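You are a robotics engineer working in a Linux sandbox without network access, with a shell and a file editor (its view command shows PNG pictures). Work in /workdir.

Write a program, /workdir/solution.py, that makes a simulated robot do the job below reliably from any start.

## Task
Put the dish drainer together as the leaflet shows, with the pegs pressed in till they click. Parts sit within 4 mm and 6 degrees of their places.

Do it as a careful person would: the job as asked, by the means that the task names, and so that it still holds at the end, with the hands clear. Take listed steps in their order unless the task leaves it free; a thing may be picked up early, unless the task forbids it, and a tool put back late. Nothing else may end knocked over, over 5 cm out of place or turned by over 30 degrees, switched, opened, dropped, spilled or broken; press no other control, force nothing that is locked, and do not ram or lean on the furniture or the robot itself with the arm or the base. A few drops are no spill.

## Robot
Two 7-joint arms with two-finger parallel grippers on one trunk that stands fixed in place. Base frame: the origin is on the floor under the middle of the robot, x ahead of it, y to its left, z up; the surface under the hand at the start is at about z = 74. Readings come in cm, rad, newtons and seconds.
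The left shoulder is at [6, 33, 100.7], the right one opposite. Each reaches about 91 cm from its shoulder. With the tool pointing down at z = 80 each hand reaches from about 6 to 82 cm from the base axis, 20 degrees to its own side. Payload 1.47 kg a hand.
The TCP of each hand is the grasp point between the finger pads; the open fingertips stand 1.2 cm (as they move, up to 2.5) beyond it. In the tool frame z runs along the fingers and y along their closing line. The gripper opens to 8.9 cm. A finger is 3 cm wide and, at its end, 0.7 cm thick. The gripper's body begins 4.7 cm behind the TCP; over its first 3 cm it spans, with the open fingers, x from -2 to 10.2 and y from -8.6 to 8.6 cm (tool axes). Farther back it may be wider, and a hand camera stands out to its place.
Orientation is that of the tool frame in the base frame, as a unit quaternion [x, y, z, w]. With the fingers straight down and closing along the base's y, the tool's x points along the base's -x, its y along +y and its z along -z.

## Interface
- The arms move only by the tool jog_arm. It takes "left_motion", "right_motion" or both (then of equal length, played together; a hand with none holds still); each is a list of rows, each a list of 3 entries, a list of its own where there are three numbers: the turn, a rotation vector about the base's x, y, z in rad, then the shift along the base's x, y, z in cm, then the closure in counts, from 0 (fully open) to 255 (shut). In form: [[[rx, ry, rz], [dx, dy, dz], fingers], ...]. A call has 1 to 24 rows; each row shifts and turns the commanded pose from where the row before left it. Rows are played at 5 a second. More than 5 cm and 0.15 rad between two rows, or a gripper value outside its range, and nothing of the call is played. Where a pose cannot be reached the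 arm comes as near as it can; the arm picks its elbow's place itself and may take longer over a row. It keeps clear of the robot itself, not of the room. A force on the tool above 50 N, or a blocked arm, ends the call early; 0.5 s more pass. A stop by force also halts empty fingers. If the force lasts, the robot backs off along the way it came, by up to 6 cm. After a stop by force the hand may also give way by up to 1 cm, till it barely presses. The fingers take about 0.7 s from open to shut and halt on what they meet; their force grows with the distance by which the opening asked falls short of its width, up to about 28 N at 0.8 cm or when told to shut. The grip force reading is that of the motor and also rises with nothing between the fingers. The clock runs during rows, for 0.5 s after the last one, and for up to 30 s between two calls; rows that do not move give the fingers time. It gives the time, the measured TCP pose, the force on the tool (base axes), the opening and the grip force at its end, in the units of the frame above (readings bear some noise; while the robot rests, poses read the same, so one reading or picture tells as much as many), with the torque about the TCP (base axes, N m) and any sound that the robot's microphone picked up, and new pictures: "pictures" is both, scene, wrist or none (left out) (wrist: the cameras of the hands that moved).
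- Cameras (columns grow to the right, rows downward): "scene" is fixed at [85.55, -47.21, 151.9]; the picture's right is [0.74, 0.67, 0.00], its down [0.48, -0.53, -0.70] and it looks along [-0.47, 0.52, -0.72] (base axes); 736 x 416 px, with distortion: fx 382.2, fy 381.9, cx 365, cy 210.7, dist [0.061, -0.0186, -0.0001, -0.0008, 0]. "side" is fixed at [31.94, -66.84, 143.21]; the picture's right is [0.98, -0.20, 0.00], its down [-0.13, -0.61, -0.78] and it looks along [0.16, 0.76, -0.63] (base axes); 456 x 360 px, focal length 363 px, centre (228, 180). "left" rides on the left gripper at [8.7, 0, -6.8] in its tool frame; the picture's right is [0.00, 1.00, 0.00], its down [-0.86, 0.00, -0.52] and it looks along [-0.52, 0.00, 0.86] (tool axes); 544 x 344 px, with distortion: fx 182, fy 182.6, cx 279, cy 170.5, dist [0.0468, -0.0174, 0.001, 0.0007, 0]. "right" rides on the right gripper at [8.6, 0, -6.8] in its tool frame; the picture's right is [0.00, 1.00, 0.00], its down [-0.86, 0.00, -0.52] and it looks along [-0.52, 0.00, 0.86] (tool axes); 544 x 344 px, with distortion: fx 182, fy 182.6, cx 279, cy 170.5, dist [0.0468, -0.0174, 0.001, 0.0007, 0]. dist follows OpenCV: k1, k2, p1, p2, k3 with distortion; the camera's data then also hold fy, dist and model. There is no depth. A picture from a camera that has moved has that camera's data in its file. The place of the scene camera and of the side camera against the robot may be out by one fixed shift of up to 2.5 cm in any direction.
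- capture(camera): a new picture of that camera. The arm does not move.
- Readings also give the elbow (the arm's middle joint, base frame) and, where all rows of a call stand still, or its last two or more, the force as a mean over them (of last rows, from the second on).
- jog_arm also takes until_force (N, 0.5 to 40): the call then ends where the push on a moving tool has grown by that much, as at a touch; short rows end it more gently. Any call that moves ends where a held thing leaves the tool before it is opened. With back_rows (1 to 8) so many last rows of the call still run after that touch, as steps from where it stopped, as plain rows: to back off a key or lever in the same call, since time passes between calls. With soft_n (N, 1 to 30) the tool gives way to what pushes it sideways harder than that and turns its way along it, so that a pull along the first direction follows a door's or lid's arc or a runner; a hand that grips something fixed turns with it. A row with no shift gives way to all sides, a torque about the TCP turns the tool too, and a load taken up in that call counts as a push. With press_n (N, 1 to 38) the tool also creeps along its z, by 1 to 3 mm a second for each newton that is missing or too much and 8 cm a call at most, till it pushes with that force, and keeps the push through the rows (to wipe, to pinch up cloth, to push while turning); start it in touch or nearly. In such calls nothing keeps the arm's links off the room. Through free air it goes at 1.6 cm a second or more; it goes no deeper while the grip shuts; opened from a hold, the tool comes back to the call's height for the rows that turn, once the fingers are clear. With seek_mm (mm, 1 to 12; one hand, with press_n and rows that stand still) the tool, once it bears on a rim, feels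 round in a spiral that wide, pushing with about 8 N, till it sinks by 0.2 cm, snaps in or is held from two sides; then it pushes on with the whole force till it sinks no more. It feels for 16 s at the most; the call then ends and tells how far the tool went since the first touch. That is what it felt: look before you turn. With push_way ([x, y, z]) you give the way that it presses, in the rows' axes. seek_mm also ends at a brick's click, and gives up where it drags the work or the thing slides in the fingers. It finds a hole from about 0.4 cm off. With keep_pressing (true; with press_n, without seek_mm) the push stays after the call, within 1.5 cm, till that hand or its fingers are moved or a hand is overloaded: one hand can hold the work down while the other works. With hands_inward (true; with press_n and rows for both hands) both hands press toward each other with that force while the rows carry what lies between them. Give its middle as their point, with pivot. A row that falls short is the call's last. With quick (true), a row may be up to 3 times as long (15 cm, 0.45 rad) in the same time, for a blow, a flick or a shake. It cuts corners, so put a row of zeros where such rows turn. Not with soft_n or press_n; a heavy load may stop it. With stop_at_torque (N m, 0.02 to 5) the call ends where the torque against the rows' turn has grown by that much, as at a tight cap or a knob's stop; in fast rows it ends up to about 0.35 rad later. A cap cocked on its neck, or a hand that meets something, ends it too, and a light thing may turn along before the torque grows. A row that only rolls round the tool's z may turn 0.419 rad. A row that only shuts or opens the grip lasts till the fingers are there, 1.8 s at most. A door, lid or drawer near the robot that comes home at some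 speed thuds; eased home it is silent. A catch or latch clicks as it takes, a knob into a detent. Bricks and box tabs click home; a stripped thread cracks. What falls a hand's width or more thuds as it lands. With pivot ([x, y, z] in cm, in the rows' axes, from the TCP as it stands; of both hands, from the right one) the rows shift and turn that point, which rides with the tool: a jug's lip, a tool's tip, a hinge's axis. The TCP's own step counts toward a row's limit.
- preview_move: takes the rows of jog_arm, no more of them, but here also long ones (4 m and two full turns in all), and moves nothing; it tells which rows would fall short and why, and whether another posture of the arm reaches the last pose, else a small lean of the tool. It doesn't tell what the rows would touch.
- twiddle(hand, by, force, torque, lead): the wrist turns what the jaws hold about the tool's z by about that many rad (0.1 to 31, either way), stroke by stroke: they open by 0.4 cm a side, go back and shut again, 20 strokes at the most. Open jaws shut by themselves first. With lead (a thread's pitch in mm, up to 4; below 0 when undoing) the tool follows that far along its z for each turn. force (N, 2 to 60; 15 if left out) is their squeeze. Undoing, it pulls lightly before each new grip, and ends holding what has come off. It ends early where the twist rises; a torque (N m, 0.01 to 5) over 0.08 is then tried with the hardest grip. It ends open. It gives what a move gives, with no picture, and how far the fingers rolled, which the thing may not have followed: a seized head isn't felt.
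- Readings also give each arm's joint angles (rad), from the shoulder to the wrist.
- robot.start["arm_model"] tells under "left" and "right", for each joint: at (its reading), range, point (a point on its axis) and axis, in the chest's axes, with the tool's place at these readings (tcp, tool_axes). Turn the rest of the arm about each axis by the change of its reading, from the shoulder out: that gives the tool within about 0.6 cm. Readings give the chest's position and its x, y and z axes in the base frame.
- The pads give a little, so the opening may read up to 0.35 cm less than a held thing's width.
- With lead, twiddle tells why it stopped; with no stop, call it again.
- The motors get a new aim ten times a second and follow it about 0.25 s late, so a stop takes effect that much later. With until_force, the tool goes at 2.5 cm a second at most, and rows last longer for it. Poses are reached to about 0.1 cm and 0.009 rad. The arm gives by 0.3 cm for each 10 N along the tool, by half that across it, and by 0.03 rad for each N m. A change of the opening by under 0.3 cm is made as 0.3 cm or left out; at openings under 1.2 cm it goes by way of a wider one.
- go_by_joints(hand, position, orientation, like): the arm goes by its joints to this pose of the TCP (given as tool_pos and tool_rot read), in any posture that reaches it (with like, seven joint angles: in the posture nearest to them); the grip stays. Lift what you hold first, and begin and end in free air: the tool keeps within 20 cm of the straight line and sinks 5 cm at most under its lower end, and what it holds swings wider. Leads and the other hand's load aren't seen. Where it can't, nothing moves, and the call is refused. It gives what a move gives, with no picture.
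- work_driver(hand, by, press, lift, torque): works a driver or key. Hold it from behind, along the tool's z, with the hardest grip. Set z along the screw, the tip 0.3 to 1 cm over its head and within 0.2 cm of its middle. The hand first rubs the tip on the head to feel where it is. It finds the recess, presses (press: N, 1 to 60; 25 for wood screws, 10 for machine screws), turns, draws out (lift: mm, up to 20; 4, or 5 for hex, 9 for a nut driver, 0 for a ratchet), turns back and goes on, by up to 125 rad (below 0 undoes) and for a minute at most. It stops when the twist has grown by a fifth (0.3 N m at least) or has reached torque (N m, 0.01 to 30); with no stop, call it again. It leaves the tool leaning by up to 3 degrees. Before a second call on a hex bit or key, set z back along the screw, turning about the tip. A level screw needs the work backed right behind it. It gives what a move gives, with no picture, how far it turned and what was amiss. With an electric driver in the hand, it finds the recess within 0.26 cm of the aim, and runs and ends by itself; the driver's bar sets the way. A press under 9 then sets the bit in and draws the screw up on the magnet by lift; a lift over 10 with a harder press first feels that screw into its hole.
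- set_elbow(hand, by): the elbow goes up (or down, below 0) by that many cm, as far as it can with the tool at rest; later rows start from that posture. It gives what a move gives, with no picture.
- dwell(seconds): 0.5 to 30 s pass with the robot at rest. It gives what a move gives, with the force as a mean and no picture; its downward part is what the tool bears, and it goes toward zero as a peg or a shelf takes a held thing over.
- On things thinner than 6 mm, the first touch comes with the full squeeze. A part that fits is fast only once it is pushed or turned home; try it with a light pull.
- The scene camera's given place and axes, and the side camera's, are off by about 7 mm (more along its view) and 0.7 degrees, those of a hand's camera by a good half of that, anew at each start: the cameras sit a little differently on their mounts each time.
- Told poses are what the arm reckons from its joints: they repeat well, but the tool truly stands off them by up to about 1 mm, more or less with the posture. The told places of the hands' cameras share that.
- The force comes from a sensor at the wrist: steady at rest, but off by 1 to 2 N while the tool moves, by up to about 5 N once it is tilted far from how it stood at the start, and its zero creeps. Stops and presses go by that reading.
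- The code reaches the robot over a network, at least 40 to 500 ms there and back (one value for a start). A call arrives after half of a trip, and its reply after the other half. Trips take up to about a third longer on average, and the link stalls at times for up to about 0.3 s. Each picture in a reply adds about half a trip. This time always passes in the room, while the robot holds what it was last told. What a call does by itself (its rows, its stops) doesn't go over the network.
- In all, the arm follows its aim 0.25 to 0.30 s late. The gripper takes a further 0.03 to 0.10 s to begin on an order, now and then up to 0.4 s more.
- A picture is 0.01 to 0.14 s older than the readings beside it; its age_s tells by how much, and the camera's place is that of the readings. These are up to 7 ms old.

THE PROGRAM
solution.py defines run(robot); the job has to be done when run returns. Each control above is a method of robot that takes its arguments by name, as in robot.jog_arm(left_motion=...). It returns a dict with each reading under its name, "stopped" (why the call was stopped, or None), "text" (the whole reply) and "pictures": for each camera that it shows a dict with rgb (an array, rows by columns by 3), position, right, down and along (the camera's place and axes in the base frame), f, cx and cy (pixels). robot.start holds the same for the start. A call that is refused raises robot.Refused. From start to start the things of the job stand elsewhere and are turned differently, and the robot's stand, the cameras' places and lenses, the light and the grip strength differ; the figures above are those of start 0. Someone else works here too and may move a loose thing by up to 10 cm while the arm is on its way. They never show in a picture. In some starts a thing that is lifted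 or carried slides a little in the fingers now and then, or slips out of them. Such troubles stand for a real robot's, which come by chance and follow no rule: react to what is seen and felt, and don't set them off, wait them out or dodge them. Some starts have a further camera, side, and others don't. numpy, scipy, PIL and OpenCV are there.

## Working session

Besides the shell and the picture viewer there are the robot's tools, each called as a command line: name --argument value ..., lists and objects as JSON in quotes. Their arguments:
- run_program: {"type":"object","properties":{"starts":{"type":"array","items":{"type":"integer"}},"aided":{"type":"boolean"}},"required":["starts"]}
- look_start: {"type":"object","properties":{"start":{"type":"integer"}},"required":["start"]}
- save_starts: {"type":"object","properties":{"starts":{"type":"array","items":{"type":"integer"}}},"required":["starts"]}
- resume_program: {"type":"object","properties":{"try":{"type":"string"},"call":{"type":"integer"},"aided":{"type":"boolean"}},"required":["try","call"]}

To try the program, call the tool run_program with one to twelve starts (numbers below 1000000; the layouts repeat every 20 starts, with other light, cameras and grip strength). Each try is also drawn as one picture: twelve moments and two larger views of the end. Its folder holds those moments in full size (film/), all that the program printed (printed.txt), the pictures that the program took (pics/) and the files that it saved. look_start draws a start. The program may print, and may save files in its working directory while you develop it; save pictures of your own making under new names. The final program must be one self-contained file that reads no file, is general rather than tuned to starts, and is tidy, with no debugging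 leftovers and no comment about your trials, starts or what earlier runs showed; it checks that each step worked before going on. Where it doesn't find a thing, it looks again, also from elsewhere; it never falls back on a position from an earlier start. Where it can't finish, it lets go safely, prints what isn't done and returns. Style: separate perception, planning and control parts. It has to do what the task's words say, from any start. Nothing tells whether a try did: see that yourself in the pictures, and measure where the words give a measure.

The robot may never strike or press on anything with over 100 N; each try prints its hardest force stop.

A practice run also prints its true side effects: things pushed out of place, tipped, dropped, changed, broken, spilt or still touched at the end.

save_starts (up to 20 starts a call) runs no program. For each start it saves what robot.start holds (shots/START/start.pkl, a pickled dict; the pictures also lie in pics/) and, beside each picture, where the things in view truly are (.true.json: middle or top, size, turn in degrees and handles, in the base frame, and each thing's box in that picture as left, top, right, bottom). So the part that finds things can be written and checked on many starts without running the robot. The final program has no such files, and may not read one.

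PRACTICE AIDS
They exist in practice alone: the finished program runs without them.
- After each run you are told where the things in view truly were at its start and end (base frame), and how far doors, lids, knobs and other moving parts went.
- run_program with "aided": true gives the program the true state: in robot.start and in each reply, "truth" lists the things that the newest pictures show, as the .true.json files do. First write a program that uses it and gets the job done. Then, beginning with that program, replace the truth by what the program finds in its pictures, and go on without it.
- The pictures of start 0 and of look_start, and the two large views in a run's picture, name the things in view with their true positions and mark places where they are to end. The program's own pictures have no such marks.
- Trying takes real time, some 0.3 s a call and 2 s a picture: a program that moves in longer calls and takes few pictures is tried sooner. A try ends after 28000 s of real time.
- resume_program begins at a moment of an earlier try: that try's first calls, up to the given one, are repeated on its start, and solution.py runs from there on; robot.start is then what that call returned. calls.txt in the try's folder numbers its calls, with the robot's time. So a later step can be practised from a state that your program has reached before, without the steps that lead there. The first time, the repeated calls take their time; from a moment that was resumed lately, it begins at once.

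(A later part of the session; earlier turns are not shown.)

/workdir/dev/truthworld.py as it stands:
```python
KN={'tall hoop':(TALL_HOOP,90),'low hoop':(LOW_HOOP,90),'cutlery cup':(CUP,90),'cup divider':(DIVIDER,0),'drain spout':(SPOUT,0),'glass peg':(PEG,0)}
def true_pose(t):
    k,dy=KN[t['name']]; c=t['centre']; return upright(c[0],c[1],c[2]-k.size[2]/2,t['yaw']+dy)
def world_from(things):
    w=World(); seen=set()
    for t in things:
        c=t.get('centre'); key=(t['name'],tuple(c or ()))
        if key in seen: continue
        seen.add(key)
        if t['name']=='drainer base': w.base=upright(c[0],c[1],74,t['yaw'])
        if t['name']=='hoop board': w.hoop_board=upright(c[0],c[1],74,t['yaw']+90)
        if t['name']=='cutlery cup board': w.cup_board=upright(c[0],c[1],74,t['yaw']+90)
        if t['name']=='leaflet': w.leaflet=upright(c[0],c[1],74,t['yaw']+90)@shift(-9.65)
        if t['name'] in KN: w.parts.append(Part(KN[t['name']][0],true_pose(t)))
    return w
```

```bash
cd /workdir; ls; wc -l src/*.py dev/*.py; cat build.sh; grep -E "ride|STOP|TROUBLE" runs/011_start{8,5}/log.txt | head -60
```

```text
build.sh
dev
pics
runs
shots
solution.py
src
start0
tr.py
   108 src/a_geom.py
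   226 src/b_kit.py
   539 src/c_perception.py
   418 src/d_plan.py
   134 src/e_control.py
   399 src/f_job.py
    44 dev/ba0.py
     5 dev/callno.py
    14 dev/exp1.py
    44 dev/gen.py
    65 dev/hooks.py
    98 dev/lib0.py
    84 dev/mech.py
    14 dev/mont.py
    29 dev/off.py
    14 dev/probe.py
    26 dev/rect.py
    13 dev/sh.py
    25 dev/t1.py
    23 dev/t2.py
    16 dev/t3.py
    22 dev/t4.py
    18 dev/t5.py
    14 dev/t6.py
     8 dev/t7.py
    10 dev/t8.py
    34 dev/t9.py
    15 dev/truthworld.py
    25 dev/why.py
  2484 total
#!/bin/bash
cd /workdir
if [ "$1" = final ]; then cat src/*.py | grep -v '#DBG' > solution.py; else cat src/*.py dev/truthworld.py $1 dev/hooks.py > solution.py; fi
python3 -c "import solution" && wc -l solution.py
runs/011_start8/log.txt: ride 0 1.24 T d=[-0.07 -0.06  0.02] yaw=0.0 tilt=0/0.6
runs/011_start8/log.txt: ride 1 1.24 T d=[-0.17  0.04 -0.02] yaw=0.0 tilt=0/0.5
runs/011_start8/log.txt: ride 2 1.24 T d=[-0.01 -0.04  0.02] yaw=0.0 tilt=0/0.5
runs/011_start8/log.txt: ride 3 1.24 T d=[-0.09 -0.07 -0.11] yaw=0.0 tilt=0/0.7
runs/011_start8/log.txt: ride 4 1.24 T d=[-0.11  0.06  0.03] yaw=0.0 tilt=0/0.4
runs/011_start8/log.txt: ride 0 1.24 T d=[-0.15  0.03  0.06] yaw=0.0 tilt=0/0.5
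runs/011_start8/log.txt: ride 1 1.24 T d=[-0.12  0.08  0.05] yaw=0.0 tilt=1/0.6
runs/011_start8/log.txt: ride 2 1.24 T d=[-0.13  0.03 -0.06] yaw=0.0 tilt=1/0.5
runs/011_start8/log.txt: ride 3 1.24 T d=[-0.13  0.12 -0.01] yaw=0.0 tilt=1/0.4
runs/011_start8/log.txt: ride 4 1.24 T d=[-0.27  0.13  0.04] yaw=0.0 tilt=0/0.2
runs/011_start8/log.txt: ride 0 5.59 T d=[-0.03  0.05  0.  ] yaw=0.2 tilt=7/7.2
runs/011_start8/log.txt: ride 1 5.59 T d=[-0.04  0.01  0.03] yaw=0.2 tilt=7/7.5
runs/011_start8/log.txt: ride 2 5.59 T d=[-0.04  0.08  0.05] yaw=0.2 tilt=7/7.5
runs/011_start8/log.txt: ride 3 5.59 T d=[-0.02  0.09 -0.04] yaw=1.1 tilt=7/7.3
runs/011_start8/log.txt: ride 4 5.59 T d=[-0.04  0.02  0.07] yaw=0.1 tilt=7/7.5
runs/011_start8/log.txt: ride 0 0.27 T d=[-0.08  0.    0.01] yaw=0.2 tilt=0/0.3
runs/011_start8/log.txt: ride 1 0.27 T d=[ 0.03  0.02 -0.09] yaw=-0.1 tilt=1/0.5
runs/011_start8/log.txt:  HEARD thud call 232 ride1
runs/011_start8/log.txt:  STOP 232 ride1 stopped in row 5 (right hand): the held thing left the tool; the commanded pose is now the measured one 8.88 0.0 [23.94, 52.07, 107.94] [41.43, -31.78, 100.65]
runs/011_start8/log.txt:TROUBLE 3div_ride1 the divider slipped out of the fingers call 232
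runs/011_start8/log.txt: ride 0 1.24 T d=[-0.14  0.05  0.  ] yaw=0.0 tilt=0/0.7
runs/011_start8/log.txt: ride 1 1.24 T d=[-0.06 -0.06  0.02] yaw=0.0 tilt=0/0.4
runs/011_start8/log.txt: ride 2 1.24 T d=[-0.07 -0.08 -0.02] yaw=0.0 tilt=0/0.9
runs/011_start8/log.txt: ride 3 1.24 T d=[-0.12 -0.09  0.  ] yaw=0.0 tilt=0/0.7
runs/011_start8/log.txt: ride 4 1.24 T d=[-0.15  0.04  0.06] yaw=0.0 tilt=0/0.8
runs/011_start5/log.txt: ride 0 1.23 T d=[0.02 0.1  0.03] yaw=0.0 tilt=1/0.9
runs/011_start5/log.txt: ride 1 1.23 T d=[-0.01  0.04 -0.  ] yaw=0.0 tilt=1/0.8
runs/011_start5/log.txt: ride 2 1.23 T d=[ 0.    0.08 -0.  ] yaw=0.0 tilt=1/0.9
runs/011_start5/log.txt: ride 3 1.23 T d=[ 0.02  0.06 -0.04] yaw=0.0 tilt=1/0.9
runs/011_start5/log.txt: ride 4 1.23 T d=[-0.04  0.04 -0.06] yaw=0.0 tilt=0/0.8
runs/011_start5/log.txt: ride 0 1.23 T d=[-0.    0.03 -0.04] yaw=0.0 tilt=0/0.9
runs/011_start5/log.txt: ride 1 1.23 T d=[ 0.04  0.02 -0.1 ] yaw=0.0 tilt=0/0.9
runs/011_start5/log.txt: ride 2 1.23 T d=[ 0.04 -0.02 -0.05] yaw=0.0 tilt=0/0.9
runs/011_start5/log.txt: ride 3 1.23 T d=[ 0.04  0.03 -0.05] yaw=0.0 tilt=0/1.0
runs/011_start5/log.txt: ride 4 1.23 T d=[0.07 0.03 0.01] yaw=0.0 tilt=1/1.1
runs/011_start5/log.txt: ride 0 5.6 T d=[ 0.13  0.09 -0.14] yaw=0.2 tilt=10/9.7
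runs/011_start5/log.txt: ride 1 5.6 T d=[ 0.17  0.04 -0.08] yaw=0.2 tilt=10/9.7
runs/011_start5/log.txt: ride 2 5.6 T d=[ 0.13  0.06 -0.17] yaw=0.3 tilt=10/9.9
runs/011_start5/log.txt: ride 3 5.6 T d=[ 0.14  0.09 -0.13] yaw=0.1 tilt=10/10.0
runs/011_start5/log.txt: ride 4 5.6 T d=[ 0.16  0.04 -0.12] yaw=0.2 tilt=10/9.5
runs/011_start5/log.txt:  STOP 224 near stopped in row 2 (right hand): it sank and bears again, or is held from two sides; the commanded pose is now the measured one 8.88 5.6 [23.97, 51.86, 107.95] [42.58, -10.58, 83.3]
runs/011_start5/log.txt: ride 0 0.29 T d=[-0.09 -0.04  0.  ] yaw=-0.4 tilt=0/0.4
runs/011_start5/log.txt: ride 1 0.29 T d=[-0.   -0.02  0.05] yaw=-0.2 tilt=0/0.6
runs/011_start5/log.txt: ride 2 0.29 T d=[-0.02 -0.09 -0.08] yaw=-0.2 tilt=1/0.4
runs/011_start5/log.txt: ride 3 0.29 T d=[-0.1  -0.07 -0.07] yaw=0.0 tilt=1/1.0
runs/011_start5/log.txt: ride 4 0.29 T d=[-0.08 -0.1   0.  ] yaw=0.0 tilt=1/0.7
runs/011_start5/log.txt: ride 0 1.23 T d=[-0.01  0.   -0.02] yaw=0.0 tilt=1/0.4
runs/011_start5/log.txt: ride 1 1.23 T d=[0.   0.05 0.01] yaw=0.0 tilt=1/0.4
runs/011_start5/log.txt: ride 2 1.23 T d=[-0.03  0.16 -0.03] yaw=0.0 tilt=1/0.4
runs/011_start5/log.txt: ride 3 1.23 T d=[-0.02  0.02  0.03] yaw=0.0 tilt=1/0.4
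runs/011_start5/log.txt: ride 4 1.23 T d=[0.   0.06 0.02] yaw=0.0 tilt=0/0.4
```

```bash
cd /workdir; cat src/a_geom.py src/b_kit.py
```

```text
"""Assembles the dish drainer in the leaflet's order: spout, tall hoops, low hoops, cup, divider, pegs.

Sections: geometry, the kit and the gripper (models), perception, planning, control, the job.
Lengths are in cm. A pose is a 4 x 4 matrix in the robot's base frame.
"""
import copy
import itertools
import math
from dataclasses import dataclass, field, replace

import cv2
import numpy as np
from scipy import ndimage
from scipy.optimize import least_squares
from scipy.spatial.transform import Rotation


# ======================================================================================== geometry

UP = np.array([0.0, 0.0, 1.0])
inv = np.linalg.inv
norm = np.linalg.norm


def rotation(vector):
    return cv2.Rodrigues(np.asarray(vector, float))[0]


def rotvec(matrix):
    return Rotation.from_matrix(matrix[:3, :3]).as_rotvec()


def frame(matrix=np.eye(3), origin=(0, 0, 0)):
    pose = np.eye(4)
    pose[:3, :3], pose[:3, 3] = matrix, origin
    return pose


def shift(x=0.0, y=0.0, z=0.0):
    return frame(origin=(x, y, z))


def turn(axis, degrees):
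    return frame(rotation(np.eye(3)["xyz".index(axis)] * math.radians(degrees)))


def upright(x, y, z, yaw):
    return shift(x, y, z) @ turn("z", yaw)


def nudge(six):
    """The small pose change given by a rotation vector and a shift."""
    return frame(rotation(six[:3]), six[3:])


def carry(pose, points):
    return np.asarray(points, float) @ pose[:3, :3].T + pose[:3, 3]


def raised(pose, height):
    return shift(z=height) @ pose


def yaw_of(pose):
    return math.degrees(math.atan2(pose[1, 0], pose[0, 0]))


def tilt_of(pose):
    return math.degrees(math.acos(np.clip(pose[2, 2], -1, 1)))


def angle_between(a, b):
    return math.degrees(norm(rotvec(a @ inv(b))))


def gap(a, b):
    return norm(a[:3, 3] - b[:3, 3])


def unit(vectors):
    return vectors / np.maximum(norm(vectors, axis=-1, keepdims=True), 1e-9)


def grid(*axes):
    return np.array(list(itertools.product(*axes)), float)


def span(low, high, step):
    return np.linspace(low, high, max(2, math.ceil(abs(high - low) / step) + 1))


def box_skin(xs, ys, zs, step=0.5, lid=True):
    """Points on the four sides of a box, and on its top if it has a lid."""
    points = grid(span(*xs, step), span(*ys, step), span(*zs, step))
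    return points[np.isin(points[:, 0], xs) | np.isin(points[:, 1], ys) | lid & (points[:, 2] == zs[1])]


def ring(radius, z, count=16):
    a = np.arange(count) * 2 * math.pi / count
    return np.c_[radius * np.cos(a), radius * np.sin(a), np.full(count, z)]


def box_distance(points, boxes):
    """Distance of each point from the nearest of some axis-aligned boxes (rows of low and high corner)."""
    outside = np.maximum(boxes[None, :, 0] - points[:, None], points[:, None] - boxes[None, :, 1])
    return norm(np.maximum(outside, 0), axis=2).min(axis=1)


# ========================================================================= the kit and the gripper
# A part's frame has its origin in the middle of its underside, z up, and y the way the fingers close on it.

@dataclass(eq=False)
class Kind:
    name: str
    size: tuple                 # along x, y, z
    pieces: list                # convex pieces whose union gives the outline
    cloud: np.ndarray           # surface points, for clearance
    width: float                # between the finger pads
    hold: tuple                 # the point that goes between the pads
    depths: tuple               # how far the fingertips may pass that point, best first
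    turns: tuple                # turns about z that leave the part looking the same
    entry: float                # how far it sinks from first meeting its seat till it is home

    @property
    def middle(self):
        return np.array([0, 0, self.size[2] / 2])


WALL = 0.28                     # of the cup and of the spout
WIRE_RADIUS = 0.3
HOOP_BEND = 2.0


def hoop_wire(half_span, height, step=0.5):
    """The centre line of a hoop, from one foot to the other."""
    top, bend = height - WIRE_RADIUS, HOOP_BEND
    leg = [(half_span, 0, z) for z in span(0, top - bend, step)[:-1]]
    arc = [(half_span - bend + bend * math.cos(a), 0, top - bend + bend * math.sin(a))
           for a in span(0, math.pi / 2, step / bend)[:-1]]
    half = np.array(leg + arc + [(x, 0, top) for x in span(half_span - bend, 0, step)])
    return np.r_[half, half[-2::-1] * (-1, 1, 1)]


def hoop_kind(name, half_span, height):
    wire = hoop_wire(half_span, height)
    cloud = np.concatenate([wire + (0, y, z) for y, z in ((WIRE_RADIUS, 0), (-WIRE_RADIUS, 0), (0, WIRE_RADIUS))])
    return Kind(name, (2 * (half_span + WIRE_RADIUS), 0.6, height), [wire], cloud, 0.6,
                (0, 0, height - WIRE_RADIUS), (1.8, 1.4, 1.0), (0, 180), 1.9)


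def prism(outline_xz, y_low, y_high):
    return np.array([(x, y, z) for x, z in outline_xz for y in (y_low, y_high)], float)


def spout_kind():
    wall = [(-2.7, 0), (2.7, 0), (2.7, 0.9), (0.2, 2.05), (-2.7, 2.05)]
    ear = [(-2.7, 0), (-2.35, 0), (-2.35, 2.05), (-2.7, 2.05)]
    pieces = [grid((-2.7, 2.7), (-1.7, 1.7), (0, 0.3)), prism(wall, 1.4, 1.7), prism(wall, -1.7, -1.4),
              prism(ear, 1.4, 2.4), prism(ear, -2.4, -1.4)]
    cloud = np.r_[box_skin((-2.7, 2.7), (-1.7, 1.7), (0, 2.2)), box_skin((-2.7, -2.4), (-2.4, 2.4), (0, 2.2))]
    return Kind("spout", (5.4, 4.8, 2.2), pieces, cloud, 3.4, (0.3, 0, 1.3), (1.0, 0.6, 0.2), (0,), 2.3)


def cup_kind():
    corner = 0.6
    outline = np.concatenate([ring(corner, 0)[np.arange(4 * k, 4 * k + 5) % 16] + (sx * (4.5 - corner), sy * (2.8 - corner), 0)
                              for k, (sx, sy) in enumerate(((1, 1), (-1, 1), (-1, -1), (1, -1)))])
    return Kind("cup", (9.0, 5.6, 9.5), [np.r_[outline, outline + 9.45 * UP]],
                box_skin((-4.5, 4.5), (-2.8, 2.8), (0, 9.5), lid=False), 5.6, (0, 0, 7.8), (1.6, 0.8), (0, 180), 1.6)


def divider_kind():
    plate = [(-2.38, 0), (2.38, 0), (2.38, 8.9), (1.35, 9.45), (-1.35, 9.45), (-2.38, 8.9)]
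    tab = [(-1.35, 8.0), (1.35, 8.0), (1.35, 10.85), (1.0, 11.15), (-1.0, 11.15), (-1.35, 10.85)]
    cloud = np.r_[box_skin((-2.4, 2.4), (-0.15, 0.15), (0, 9.0)), box_skin((-1.4, 1.4), (-0.15, 0.15), (9.0, 11.2))]
    return Kind("divider", (4.8, 0.3, 11.2), [prism(plate, -0.15, 0.15), prism(tab, -0.15, 0.15)], cloud, 0.3,
                (0, 0, 10.3), (1.3, 0.7, 0.3), (0, 180), 9.2)


def peg_kind():
    pieces = [np.r_[ring(0.3, 0), ring(0.4, 0.15), ring(0.4, 1.7)],
              np.r_[ring(0.95, 1.6), ring(0.95, 1.85), ring(0.65, 2.3)],
              np.r_[ring(0.66, 1.7), ring(0.6, 10.8), ring(0.45, 11.2), ring(0.2, 11.4)]]
    cloud = np.concatenate([ring(0.65, z, 6) for z in span(0, 11.4, 0.6)])
    return Kind("peg", (1.9, 1.9, 11.4), pieces, cloud, 1.25, (0, 0, 9.7), (1.4,), tuple(range(0, 360, 30)), 1.6)


SPOUT, CUP, DIVIDER, PEG = spout_kind(), cup_kind(), divider_kind(), peg_kind()
TALL_HOOP, LOW_HOOP = hoop_kind("tall hoop", 5.5, 9.8), hoop_kind("low hoop", 3.8, 6.4)
HOOPS = (TALL_HOOP, LOW_HOOP)

# The drainer's base: its x points to the end with the notch and the cup's collar.
BASE_HALF = (16.0, 10.5)
BASE_FLOOR, BASE_RIM, COLLAR_TOP, BORE_TOP, SOCKET_TOP = 0.88, 3.2, 2.4, 2.6, 2.8
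TALL_XS, LOW_XS, PEG_XS = (-13.5, -9.9, -6.3, -2.7), (0.9, 4.5), (-11.5, -3.0, 5.5)
HOOP_Y, PEG_Y, NOTCH_Y = 3.0, -7.47, -5.5
COLLAR = (11.2, 4.2)
BORES = np.r_[grid(TALL_XS, (HOOP_Y + 5.5, HOOP_Y - 5.5), (BORE_TOP,)),
              grid(LOW_XS, (HOOP_Y + 3.8, HOOP_Y - 3.8), (BORE_TOP,)), grid(PEG_XS, (PEG_Y,), (BORE_TOP,))]
BORE_RADII = np.array([0.36] * 12 + [0.46] * 3)

# The leaflet's steps: each part with its seat in the base's frame.
STEPS = ([(SPOUT, upright(17.9, NOTCH_Y, 1.0, 0))]
         + [(TALL_HOOP, upright(x, HOOP_Y, BASE_FLOOR, 90)) for x in TALL_XS]
         + [(LOW_HOOP, upright(x, HOOP_Y, BASE_FLOOR, 90)) for x in LOW_XS]
         + [(CUP, upright(*COLLAR, BASE_FLOOR, 90)), (DIVIDER, upright(*COLLAR, 1.3, 0))]
         + [(PEG, upright(x, PEG_Y, 1.3, 0)) for x in PEG_XS])


def base_cloud():
    walls = box_skin((-BASE_HALF[0], BASE_HALF[0]), (-BASE_HALF[1], BASE_HALF[1]), (0, BASE_RIM), 0.6, lid=False)
    walls = walls[(walls[:, 0] < BASE_HALF[0]) | (abs(walls[:, 1] - NOTCH_Y) > 1.8)]
    sockets = np.concatenate([ring(0.9, SOCKET_TOP, 6) + (x, y, 0) for x, y, _ in BORES])
    return np.r_[walls, sockets]


BASE_CLOUD = base_cloud()


def rectangle_marks(centre, half, z, corner, step):
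    """Rows of a point on a level rectangle's sides, away from the corners, and the outward direction there."""
    marks = []
    for axis, sign in itertools.product((0, 1), (1, -1)):
        out, along = sign * np.eye(3)[axis], np.eye(3)[1 - axis]
        marks += [((*centre, z) + half[axis] * out + t * along, out)
                  for t in span(corner - half[1 - axis], half[1 - axis] - corner, step)]
    return np.array(marks)


# The light top faces of the rim and of the collar.
BASE_LINES = np.r_[rectangle_marks((0, 0), (15.82, 10.28), BASE_RIM + 0.05, 1.5, 1.0), rectangle_marks(COLLAR, (3.05, 4.75), COLLAR_TOP, 0.9, 1.0)]
BASE_LINES = BASE_LINES[(BASE_LINES[:, 0, 0] < 15.5) | (abs(BASE_LINES[:, 0, 1] - NOTCH_Y) > 3.2)]

# The two boards that the parts come on: x along the long side, pointing away from the robot.
BOARD_HALF, BOARD_TOP, HOLDER_DEPTH = (15.0, 11.5), 0.9, 2.5
BOARD_EDGES = rectangle_marks((0, 0), BOARD_HALF, BOARD_TOP, 0.8, 1.0)
HOOP_SLOTS = [upright(x, y, BOARD_TOP, 0) for x in (-7.6, 7.6) for y in (-7.5, 0, 7.5)]
DIVIDER_SLOT = upright(-9.97, -5.5, BOARD_TOP, 90)
PEG_HOLDERS = [upright(11.02, y, BOARD_TOP + 0.2, 0) for y in (8.0, 1.5, -5.0)]
HOOP_RAILS = np.concatenate([carry(slot, box_skin((-6.7, 6.7), (-0.9, 0.9), (0, 2.4), 0.7)) for slot in HOOP_SLOTS])
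CUP_BOARD_HOLDERS = np.concatenate([carry(DIVIDER_SLOT, box_skin((-2.8, 2.8), (-0.7, 0.7), (0, 2.5)))]
                                   + [carry(holder, box_skin((-0.9, 0.9), (-0.9, 0.9), (0, 1.8))) for holder in PEG_HOLDERS])

# The leaflet leans back from its foot; x points away from the robot.
LEAFLET_CLOUD = np.array([(0.59 * s, y, 0.81 * s) for s in span(0, 33, 1.0) for y in span(-21.5, 21.5, 1.0)])

LEAFLET_HEIGHT, PARTS_HEIGHT = 27.0, 12.6

FULL_OPENING = 8.9
CAMERA_IN_TOOL = np.array([8.65, 0.0, -6.8])
CAMERA_LEAN = 31.0


def fingertip(opening):
    """How far the fingertips stand beyond the TCP."""
    return math.sqrt(5.2 ** 2 - (opening / 2 - 1) ** 2) - 2.7


def gripper_boxes(opening):
    """The hand as boxes in the tool frame."""
    inner, tip = opening / 2, fingertip(opening)
    knee = np.array([inner + 1.4, tip - 4.6])
    corner = np.array([np.interp(opening, (0.7, 4.6, 8.9), values) for values in ((5.7, 7.3, 8.8), (-4.0, -5.3, -7.3))])
    side = [((-1.5, inner, tip - 1.0), (1.5, inner + 0.75, tip)), ((-1.5, inner, -5.0), (1.5, inner + 1.4, tip - 1.0))]
    for k in range(6):
        (y0, z0), y1 = knee + (corner - knee) * k / 6, knee[0] + (corner[0] - knee[0]) * (k + 1) / 6
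        side.append(((-1.5, y0, -9.0), (1.5, y1, z0)))
    other = [((low[0], -high[1], low[2]), (high[0], -low[1], high[2])) for low, high in side]
    body = [((-2.4, -5.4, -8.0), (2.4, 5.4, -4.7)), ((-3.8, -5.4, -19.0), (3.8, 5.4, -8.0)),
            ((-6.2, -1.6, -13.3), (-3.0, 1.6, -7.6)), ((-5.5, -5.5, -32.0), (5.5, 5.5, -19.0)),
            ((3.5, -1.0, -13.2), (8.0, 1.0, -9.0)), ((7.0, -1.8, -10.7), (10.9, 1.8, -6.3))]
    return np.array(side + other + body)


@dataclass(eq=False)
class Part:
    kind: Kind
    pose: np.ndarray
    seat: np.ndarray = None     # its pose in the base's frame, once it is fitted
    in_holder: bool = False


@dataclass
class World:
    """What is known of the work table. A part that a hand holds isn't among the parts."""
    table: float = 74.0
    unknown: float = LEAFLET_HEIGHT     # how high things that haven't been found yet may stand
    base: np.ndarray = None
    hoop_board: np.ndarray = None
    cup_board: np.ndarray = None
    leaflet: np.ndarray = None
    parts: list = field(default_factory=list)

    def move_base(self, pose):
        self.base = self.flat(pose)
        for part in self.seated():
            part.pose = self.base @ part.seat

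    def flat(self, pose):
        return upright(*pose[:2, 3], self.table, yaw_of(pose))

    def seated(self):
        return [part for part in self.parts if part.seat is not None]

    def loose(self, *kinds):
        return [part for part in self.parts if part.seat is None and part.kind in kinds]

    def free_bores(self):
        feet = [carry(part.seat, foot) for part in self.seated() if part.kind in (PEG, *HOOPS)
                for foot in (part.kind.pieces[0][0], part.kind.pieces[0][-1])]
        return [k for k, bore in enumerate(BORES) if all(norm((foot - bore)[:2]) > 1 for foot in feet)]

    def floor(self, points):
        """Height of the surface under each point."""
        height = np.full(len(points), self.table)
        for pose, half, top in ((self.hoop_board, BOARD_HALF, BOARD_TOP), (self.cup_board, BOARD_HALF, BOARD_TOP),
                                (self.base, BASE_HALF, BASE_FLOOR)):
            if pose is not None:
                height[np.all(abs(carry(inv(pose), points)[:, :2]) < half, axis=1)] = self.table + top
        return height

    def free_holders(self, kind):
        board, holders = ((self.hoop_board, HOOP_SLOTS) if kind in HOOPS
                          else (self.cup_board, {PEG: PEG_HOLDERS, DIVIDER: [DIVIDER_SLOT]}.get(kind, [])))
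        return [board @ holder for holder in holders if all(gap(part.pose, board @ holder) > 3 for part in self.parts)]

    def part_cloud(self, but=()):
        return np.concatenate([carry(part.pose, part.kind.cloud) for part in self.parts if part not in but] + [np.zeros((1, 3))])

    def obstacles(self, but=()):
        things = [(self.hoop_board, HOOP_RAILS), (self.cup_board, CUP_BOARD_HOLDERS), (self.leaflet, LEAFLET_CLOUD), (self.base, BASE_CLOUD)]
        return np.concatenate([carry(pose, cloud) for pose, cloud in things if pose is not None] + [self.part_cloud(but)])
```

```bash
cd /workdir; sed -n 1,290p src/c_perception.py
```

```text
# ====================================================================================== perception

WORK_AREA = ((28.0, -55.0), (78.0, 62.0))   # where the base and the boards are sought

# Hues are (ln green/red, ln green/blue).
BASE_HUE, WOOD_HUE = np.array([0.0, 0.05]), np.array([-0.22, 0.42])


def ramp(values, low, high):
    return np.clip((values - low) / (high - low), 0, 1)


@dataclass
class Camera:
    """What has been learnt about a hand's camera."""
    mount: np.ndarray = field(default_factory=lambda: np.eye(4))    # its true pose in the frame of its told pose
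    cast: np.ndarray = field(default_factory=lambda: np.zeros(2))   # the hue that it adds
    table: np.ndarray = field(default_factory=lambda: np.zeros(3))  # hue and brightness of the table in its pictures
    calibrated: bool = False


class View:
    """A picture from a hand's camera, with the pose that it was taken from."""

    def __init__(self, picture, tool, opening, camera):
        axes = np.c_[picture["right"], picture["down"], picture["along"]]
        self.told = frame(Rotation.from_matrix(axes).as_matrix(), picture["position"])
        self.camera = camera
        self.focal = np.array([picture["f"], picture.get("fy", picture["f"])])
        self.centre = np.array([picture["cx"], picture["cy"]])
        self.distortion = picture.get("dist", (0, 0, 0, 0, 0))
        self.rgb = cv2.GaussianBlur(picture["rgb"].astype(np.float32), (0, 0), 0.6)
        self.light = cv2.GaussianBlur(130 * (picture["rgb"] / np.float32(130)) ** 2.2, (0, 0), 0.6)
        self.grey = np.log(self.rgb.mean(axis=2) + 8)
        red, green, blue = np.moveaxis(np.log(self.rgb + 4), -1, 0)
        self.hue = np.stack([green - red, green - blue], -1)
        self.tool, self.opening = tool, opening
        self.free = self.beside_hand()
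        self.shades = {}

    @property
    def eye(self):
        return (self.told @ self.camera.mount)[:3, 3]

    def in_tool_frame(self):
        view = copy.copy(self)
        view.told, view.tool = inv(self.tool) @ self.told, np.eye(4)
        return view

    def shade(self, name):
        key = (name, *self.camera.cast, *self.camera.table)
        if key not in self.shades:
            self.shades[key] = self.likeness(name)
        return self.shades[key]

    def likeness(self, name):
        """How much each pixel looks like the named stuff, from 0 to 1."""
        hue = self.hue - self.camera.cast
        from_table = norm(cv2.GaussianBlur(self.hue, (0, 0), 1.0) - self.camera.table[:2], axis=2)
        lighter = self.grey - self.camera.table[2]
        neutral = ramp(norm(hue - BASE_HUE, axis=2), 0.22, 0.15) * ramp(from_table, 0.04, 0.09)
        return {"green": lambda: ramp(hue[..., 0] + 0.5 * hue[..., 1], 0.22, 0.42) * ramp(hue[..., 1], 0.25, 0.45),
                "wood": lambda: ramp(norm(hue - WOOD_HUE, axis=2), 0.36, 0.2) * ramp(hue[..., 0], 0.0, -0.12) * ramp(lighter, -0.7, -0.4),
                "table": lambda: ramp(from_table, 0.1, 0.05) * ramp(abs(lighter), 0.7, 0.5),
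                "base": lambda: neutral * ramp(abs(lighter + 0.15), 0.65, 0.5),
                "metal": lambda: ramp(hue[..., 0], -0.16, -0.08) * ramp(from_table, 0.04, 0.09) * ramp(hue[..., 1], 0.45, 0.3),
                "paper": lambda: neutral * ramp(lighter, 0.2, 0.35)}[name]().astype(np.float32)

    def scale(self, points):
        """Pixels to the cm at the points."""
        return self.focal[0] / np.maximum(carry(inv(self.told @ self.camera.mount), points)[:, 2], 1.0)

    def project(self, points, mount=None):
        local = carry(inv(self.told @ (self.camera.mount if mount is None else mount)), points)
        x, y = np.moveaxis(local[..., :2] / np.maximum(local[..., 2:], 0.3), -1, 0)
        k1, k2, p1, p2, k3 = self.distortion
        r = np.minimum(x * x + y * y, 3.6)
        gain = 1 + r * (k1 + r * (k2 + r * k3))
        bent = np.stack([x * gain + 2 * p1 * x * y + p2 * (r + 2 * x * x), y * gain + p1 * (r + 2 * y * y) + 2 * p2 * x * y], -1)
        return bent * self.focal + self.centre

    def beside_hand(self):
        """1 where the picture doesn't show the camera's own hand."""
        free = np.ones(self.grey.shape, np.uint8)
        for box in gripper_boxes(self.opening)[:17]:
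            corners = self.project(carry(self.tool, grid(*box.T)))
            cv2.fillConvexPoly(free, cv2.convexHull(np.clip(corners, -3000, 3000).astype(np.int32)), 0)
        return cv2.erode(free, np.ones((5, 5), np.uint8), borderType=cv2.BORDER_CONSTANT, borderValue=0)

    @staticmethod
    def sample(image, pixels):
        if image.ndim == 3:
            return np.stack([View.sample(layer, pixels) for layer in np.moveaxis(image, -1, 0)], -1)
        return ndimage.map_coordinates(image, np.moveaxis(pixels, -1, 0)[::-1], order=1, mode="nearest", output=np.float32)

    def shows(self, points, cloud=None, margin=0.5):
        """Which points lie in the picture, hidden neither by the hand nor by a cloud of surface points."""
        seen = self.sample(self.free, self.project(points)) > 0.99
        if cloud is not None and len(cloud) and seen.any():
            rays, others = points[seen] - self.eye, cloud - self.eye
            lengths = norm(rays, axis=1)[:, None]
            along = (rays / lengths) @ others.T
            across = (others ** 2).sum(axis=1) - along ** 2
            seen[seen] = ~((across < margin ** 2) & (along > 0) & (along < lengths - 0.3)).any(axis=1)
        return seen


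def peaks(rows):
    """Where each row of values has its maximum, between the samples; nan for a maximum at an end."""
    k = rows.argmax(axis=1)
    inner = np.clip(k, 1, rows.shape[1] - 2)
    before, at, after = (rows[np.arange(len(rows)), inner + d] for d in (-1, 0, 1))
    return np.where(k == inner, k + 0.5 * (before - after) / np.minimum(before - 2 * at + after, -1e-9), np.nan)


def square_to(vectors):
    return unit(vectors[:, ::-1] * (1, -1))


# ------------------------------------------------------------------------ fitting a model to pictures

@dataclass
class Marks:
    """Points of a model that were looked for in one view. Each is to lie on a line of the picture."""
    view: View
    points: np.ndarray          # in the model's frame
    pixels: np.ndarray          # a pixel on the line; nan where none was found
    normals: np.ndarray         # across the line
    noise: float                # in pixels

    def __post_init__(self):
        found = np.isfinite(self.pixels[:, 0])
        self.sought = len(found)
        self.points, self.pixels, self.normals = self.points[found], self.pixels[found], self.normals[found]

    def errors(self, pose, mount=None):
        return ((self.view.project(carry(pose, self.points), mount) - self.pixels) * self.normals).sum(axis=1)


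@dataclass
class Fit:
    pose: np.ndarray
    sought: int
    matched: int
    doubt: np.ndarray           # standard deviations of the turn and of the shift, in the model's frame

    @property
    def share(self):
        return self.matched / max(self.sought, 1)


def solve(misfit, state, spread):
    """Robust least squares, with `spread` as the deviations from zero that are to be expected of the state."""
    for _ in range(6):
        errors = misfit(state)
        slopes = np.stack([(misfit(state + 1e-4 * step) - errors) / 1e-4 for step in np.eye(len(state))], axis=1)
        weights = 1 / (1 + (errors / max(1.0, 1.5 * np.median(abs(errors)) if len(errors) else 0)) ** 2)
        normal = slopes.T @ (slopes * weights[:, None]) + np.diag(spread ** -2.0)
        state = state - np.linalg.solve(normal, slopes.T @ (weights * errors) + state / spread ** 2)
    return state, np.sqrt(np.diag(inv(normal)))


def adjust(pose, sight, spread, reaches):
    """Moves a model till it matches the pictures. `sight(pose, reach)` gives the Marks found within `reach` cm."""
    state = np.zeros(6)
    for reach in reaches:
        marks = sight(pose @ nudge(state), reach)
        state, doubt = solve(lambda x: np.concatenate([m.errors(pose @ nudge(x)) / m.noise for m in marks] + [[]]),
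                             state, np.array(spread))
    pose = pose @ nudge(state)
    return Fit(pose, sum(m.sought for m in marks), sum(int((abs(m.errors(pose)) < 1.2).sum()) for m in marks), doubt)


# ---------------------------------------------------------------------------------------- the base

def bore_marks(view, base, bores, reach, cloud=None):
    """The dark bores of the sockets, each as two marks."""
    step, places = 0.06, []
    bores = [k for k, seen in zip(bores, view.shows(carry(base, BORES[bores]), cloud, 0.8)) if seen]
    for k in bores:
        inner, slack = round(1.9 * BORE_RADII[k] / step), round(reach / step)
        ticks = np.arange(-inner - slack, inner + slack + 1) * step
        offsets = grid(ticks, ticks, (0,)).reshape(len(ticks), len(ticks), 3)
        patch = view.sample(view.grey, view.project(carry(base, BORES[k] + offsets)))
        radius = norm(offsets, axis=2)[slack:-slack, slack:-slack]
        bright, disc = np.clip((radius - BORE_RADII[k]) / 0.25 + 0.5, 0, 1), radius <= inner * step
        match = cv2.matchTemplate(patch, ((bright - bright[disc].mean()) * disc / disc.sum()).astype(np.float32), cv2.TM_CCORR)
        i, j = np.unravel_index(match.argmax(), match.shape)
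        window = patch[i:i + len(disc), j:j + len(disc)][disc]
        clear = match[i, j] > 0.02 and np.corrcoef(window, bright[disc])[0, 1] > 0.7
        places.append(BORES[k] + np.r_[peaks(np.stack([match[:, j], match[i]])) - slack, 0] * (step if clear else np.nan))
    pixels = view.project(carry(base, np.reshape(places, (-1, 3))))
    return Marks(view, np.repeat(BORES[bores], 2, axis=0), np.repeat(pixels, 2, axis=0), np.tile(np.eye(2), (len(bores), 1)), 0.4)


def level_profiles(view, image, pose, lines, ticks):
    """Profiles of an image across the level lines of a model, and the lines' normals in the picture."""
    points, out = lines[:, 0], lines[:, 1]
    along = np.cross(UP, out)
    samples = points[:, None, None] + ticks[:, None, None] * out[:, None, None] + span(-0.4, 0.4, 0.2)[:, None] * along[:, None, None]
    tangents = view.project(carry(pose, points + 0.1 * along)) - view.project(carry(pose, points))
    return view.sample(image, view.project(carry(pose, samples))).mean(axis=2), square_to(tangents)


def rim_marks(view, base, reach, cloud=None):
    """The light top faces of the rim and of the collar."""
    step, side = 0.04, 8
    lines = BASE_LINES[view.shows(carry(base, BASE_LINES[:, 0]), cloud, 0.7)]
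    slack = round(reach / step)
    profiles, normals = level_profiles(view, view.grey, base, lines, np.arange(-slack - side, slack + side + 1) * step)
    rise, fall = profiles[:, side:-side] - profiles[:, :-2 * side], profiles[:, side:-side] - profiles[:, 2 * side:]
    ridge = np.minimum(rise, fall) + 0.25 * (rise + fall)
    offsets = np.where(np.minimum(rise, fall).max(axis=1) > 0.03, (peaks(ridge) - slack) * step, np.nan)
    return Marks(view, lines[:, 0], view.project(carry(base, lines[:, 0] + offsets[:, None] * lines[:, 1])), normals, 1.5)


def fit_base(views, base, bores, cloud, load, reaches):
    """Fits the base's pose. `cloud` and `load` (in the tool frame) are points on the things that may hide some of it."""
    clouds = [cloud if load is None else np.r_[cloud, carry(view.tool, load)] for view in views]

    def sight(pose, reach):
        return ([bore_marks(view, pose, bores, reach, hiding) for view, hiding in zip(views, clouds)]
                + [rim_marks(view, pose, reach, hiding) for view, hiding in zip(views, clouds)])

    return adjust(base, sight, (0.002, 0.002, 0.05, 1.0, 1.0, 0.08), reaches)


def calibrate(views, base):
    """Learns a camera's mount and colour cast from views of the empty base. Gives the base's pose, or None."""
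    spread = np.array([0.01, 0.01, 0.01, 0.5, 0.5, 1.0, 0.002, 0.002, 0.1, 2.0, 2.0, 0.3])
    state, camera = np.zeros(12), views[0].camera
    camera.mount = np.eye(4)

    def misfit(x):
        return np.concatenate([m.errors(base @ nudge(x[6:]), nudge(x[:6])) / m.noise for m in marks])

    for reach in (1.0, 0.6, 0.3):
        marks = [bore_marks(view, base @ nudge(state[6:]), range(len(BORES)), reach) for view in views]
        state, doubt = solve(misfit, state, spread)
        camera.mount = nudge(state[:6])
    if (abs(misfit(state)) < 2).sum() < 80:
        return None
    dbg('calib', len(misfit(state)) // 2, np.median(abs(misfit(state))) * 0.4, state, doubt[:6], doubt[11])  #DBG
    base = base @ nudge(state[6:])
    floor = carry(base, grid(span(-13, 5, 1), (1.5, 3.0, 4.5), (BASE_FLOOR,)))
    camera.cast = np.median(np.concatenate([view.sample(view.hue, view.project(floor[view.shows(floor)])) for view in views]), axis=0) - BASE_HUE
    camera.calibrated = True
    return base


# ------------------------------------------------------------------------------ the boards and parts

STEP = 0.5      # pixels between the samples of a profile


def profiles_across(view, image, pixels, normals, ticks):
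    """An image's values along the normals, averaged a little along the line."""
    along = normals[:, ::-1] * (1, -1)
    samples = pixels[:, None, None] + ticks[:, None, None] * normals[:, None, None] + np.array([-1.0, 0, 1])[:, None] * along[:, None, None]
    return view.sample(image, samples).mean(axis=2)


def edge_marks(view, pose, points, normals, reach, shade, noise):
    """Where the picture has an edge near each point, with the named shade (or anything) on its inner side."""
    places = carry(pose, points)
    pixels, reaches = view.project(places), np.maximum(reach * view.scale(places), 1.5)[:, None]
    side, slack = 4, math.ceil(reaches.max(initial=1) / STEP) + 1
    ticks = np.arange(-slack - side, slack + side + 1) * STEP
    colours, light = (profiles_across(view, image, pixels, normals, ticks) for image in (view.rgb, view.light))
    worth, change = (norm(rows[:, side + 2:2 - side] - rows[:, side - 2:-2 - side], axis=2) for rows in (colours, light))
    worth /= 20 + colours[:, side:-side].mean(axis=2)
    if shade:
        inside = profiles_across(view, view.shade(shade), pixels, normals, ticks)
        worth *= ramp(inside[:, :-2 * side] - inside[:, 2 * side:], 0.1, 0.6)
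    worth = np.minimum(worth, 0.3 + 0.1 * worth) * ramp(abs(ticks[side:-side]) / reaches, 3.0, 0) * (abs(ticks[side:-side]) <= reaches)
    near = abs(np.arange(worth.shape[1]) - worth.argmax(axis=1)[:, None]) <= 3
    offsets = np.where(worth.max(axis=1) > 0.04, (peaks(change * near) - slack) * STEP, np.nan)
    return Marks(view, points, pixels + offsets[:, None] * normals, normals, noise)


def fit_board(views, board, cloud=None):
    def sight(pose, reach):
        marks = []
        for view in views:
            points, out = np.moveaxis(BOARD_EDGES[view.shows(carry(pose, BOARD_EDGES[:, 0]), cloud)], 1, 0)
            facing = ((carry(inv(pose), view.eye) - points) * out).sum(axis=1) > 0
            points = points - facing[:, None] * BOARD_TOP * UP
            pixels = view.project(carry(pose, points))
            normals = square_to(view.project(carry(pose, points + 0.1 * np.cross(UP, out))) - pixels)
            normals *= np.sign(((view.project(carry(pose, points + 0.1 * out)) - pixels) * normals).sum(axis=1))[:, None]
```

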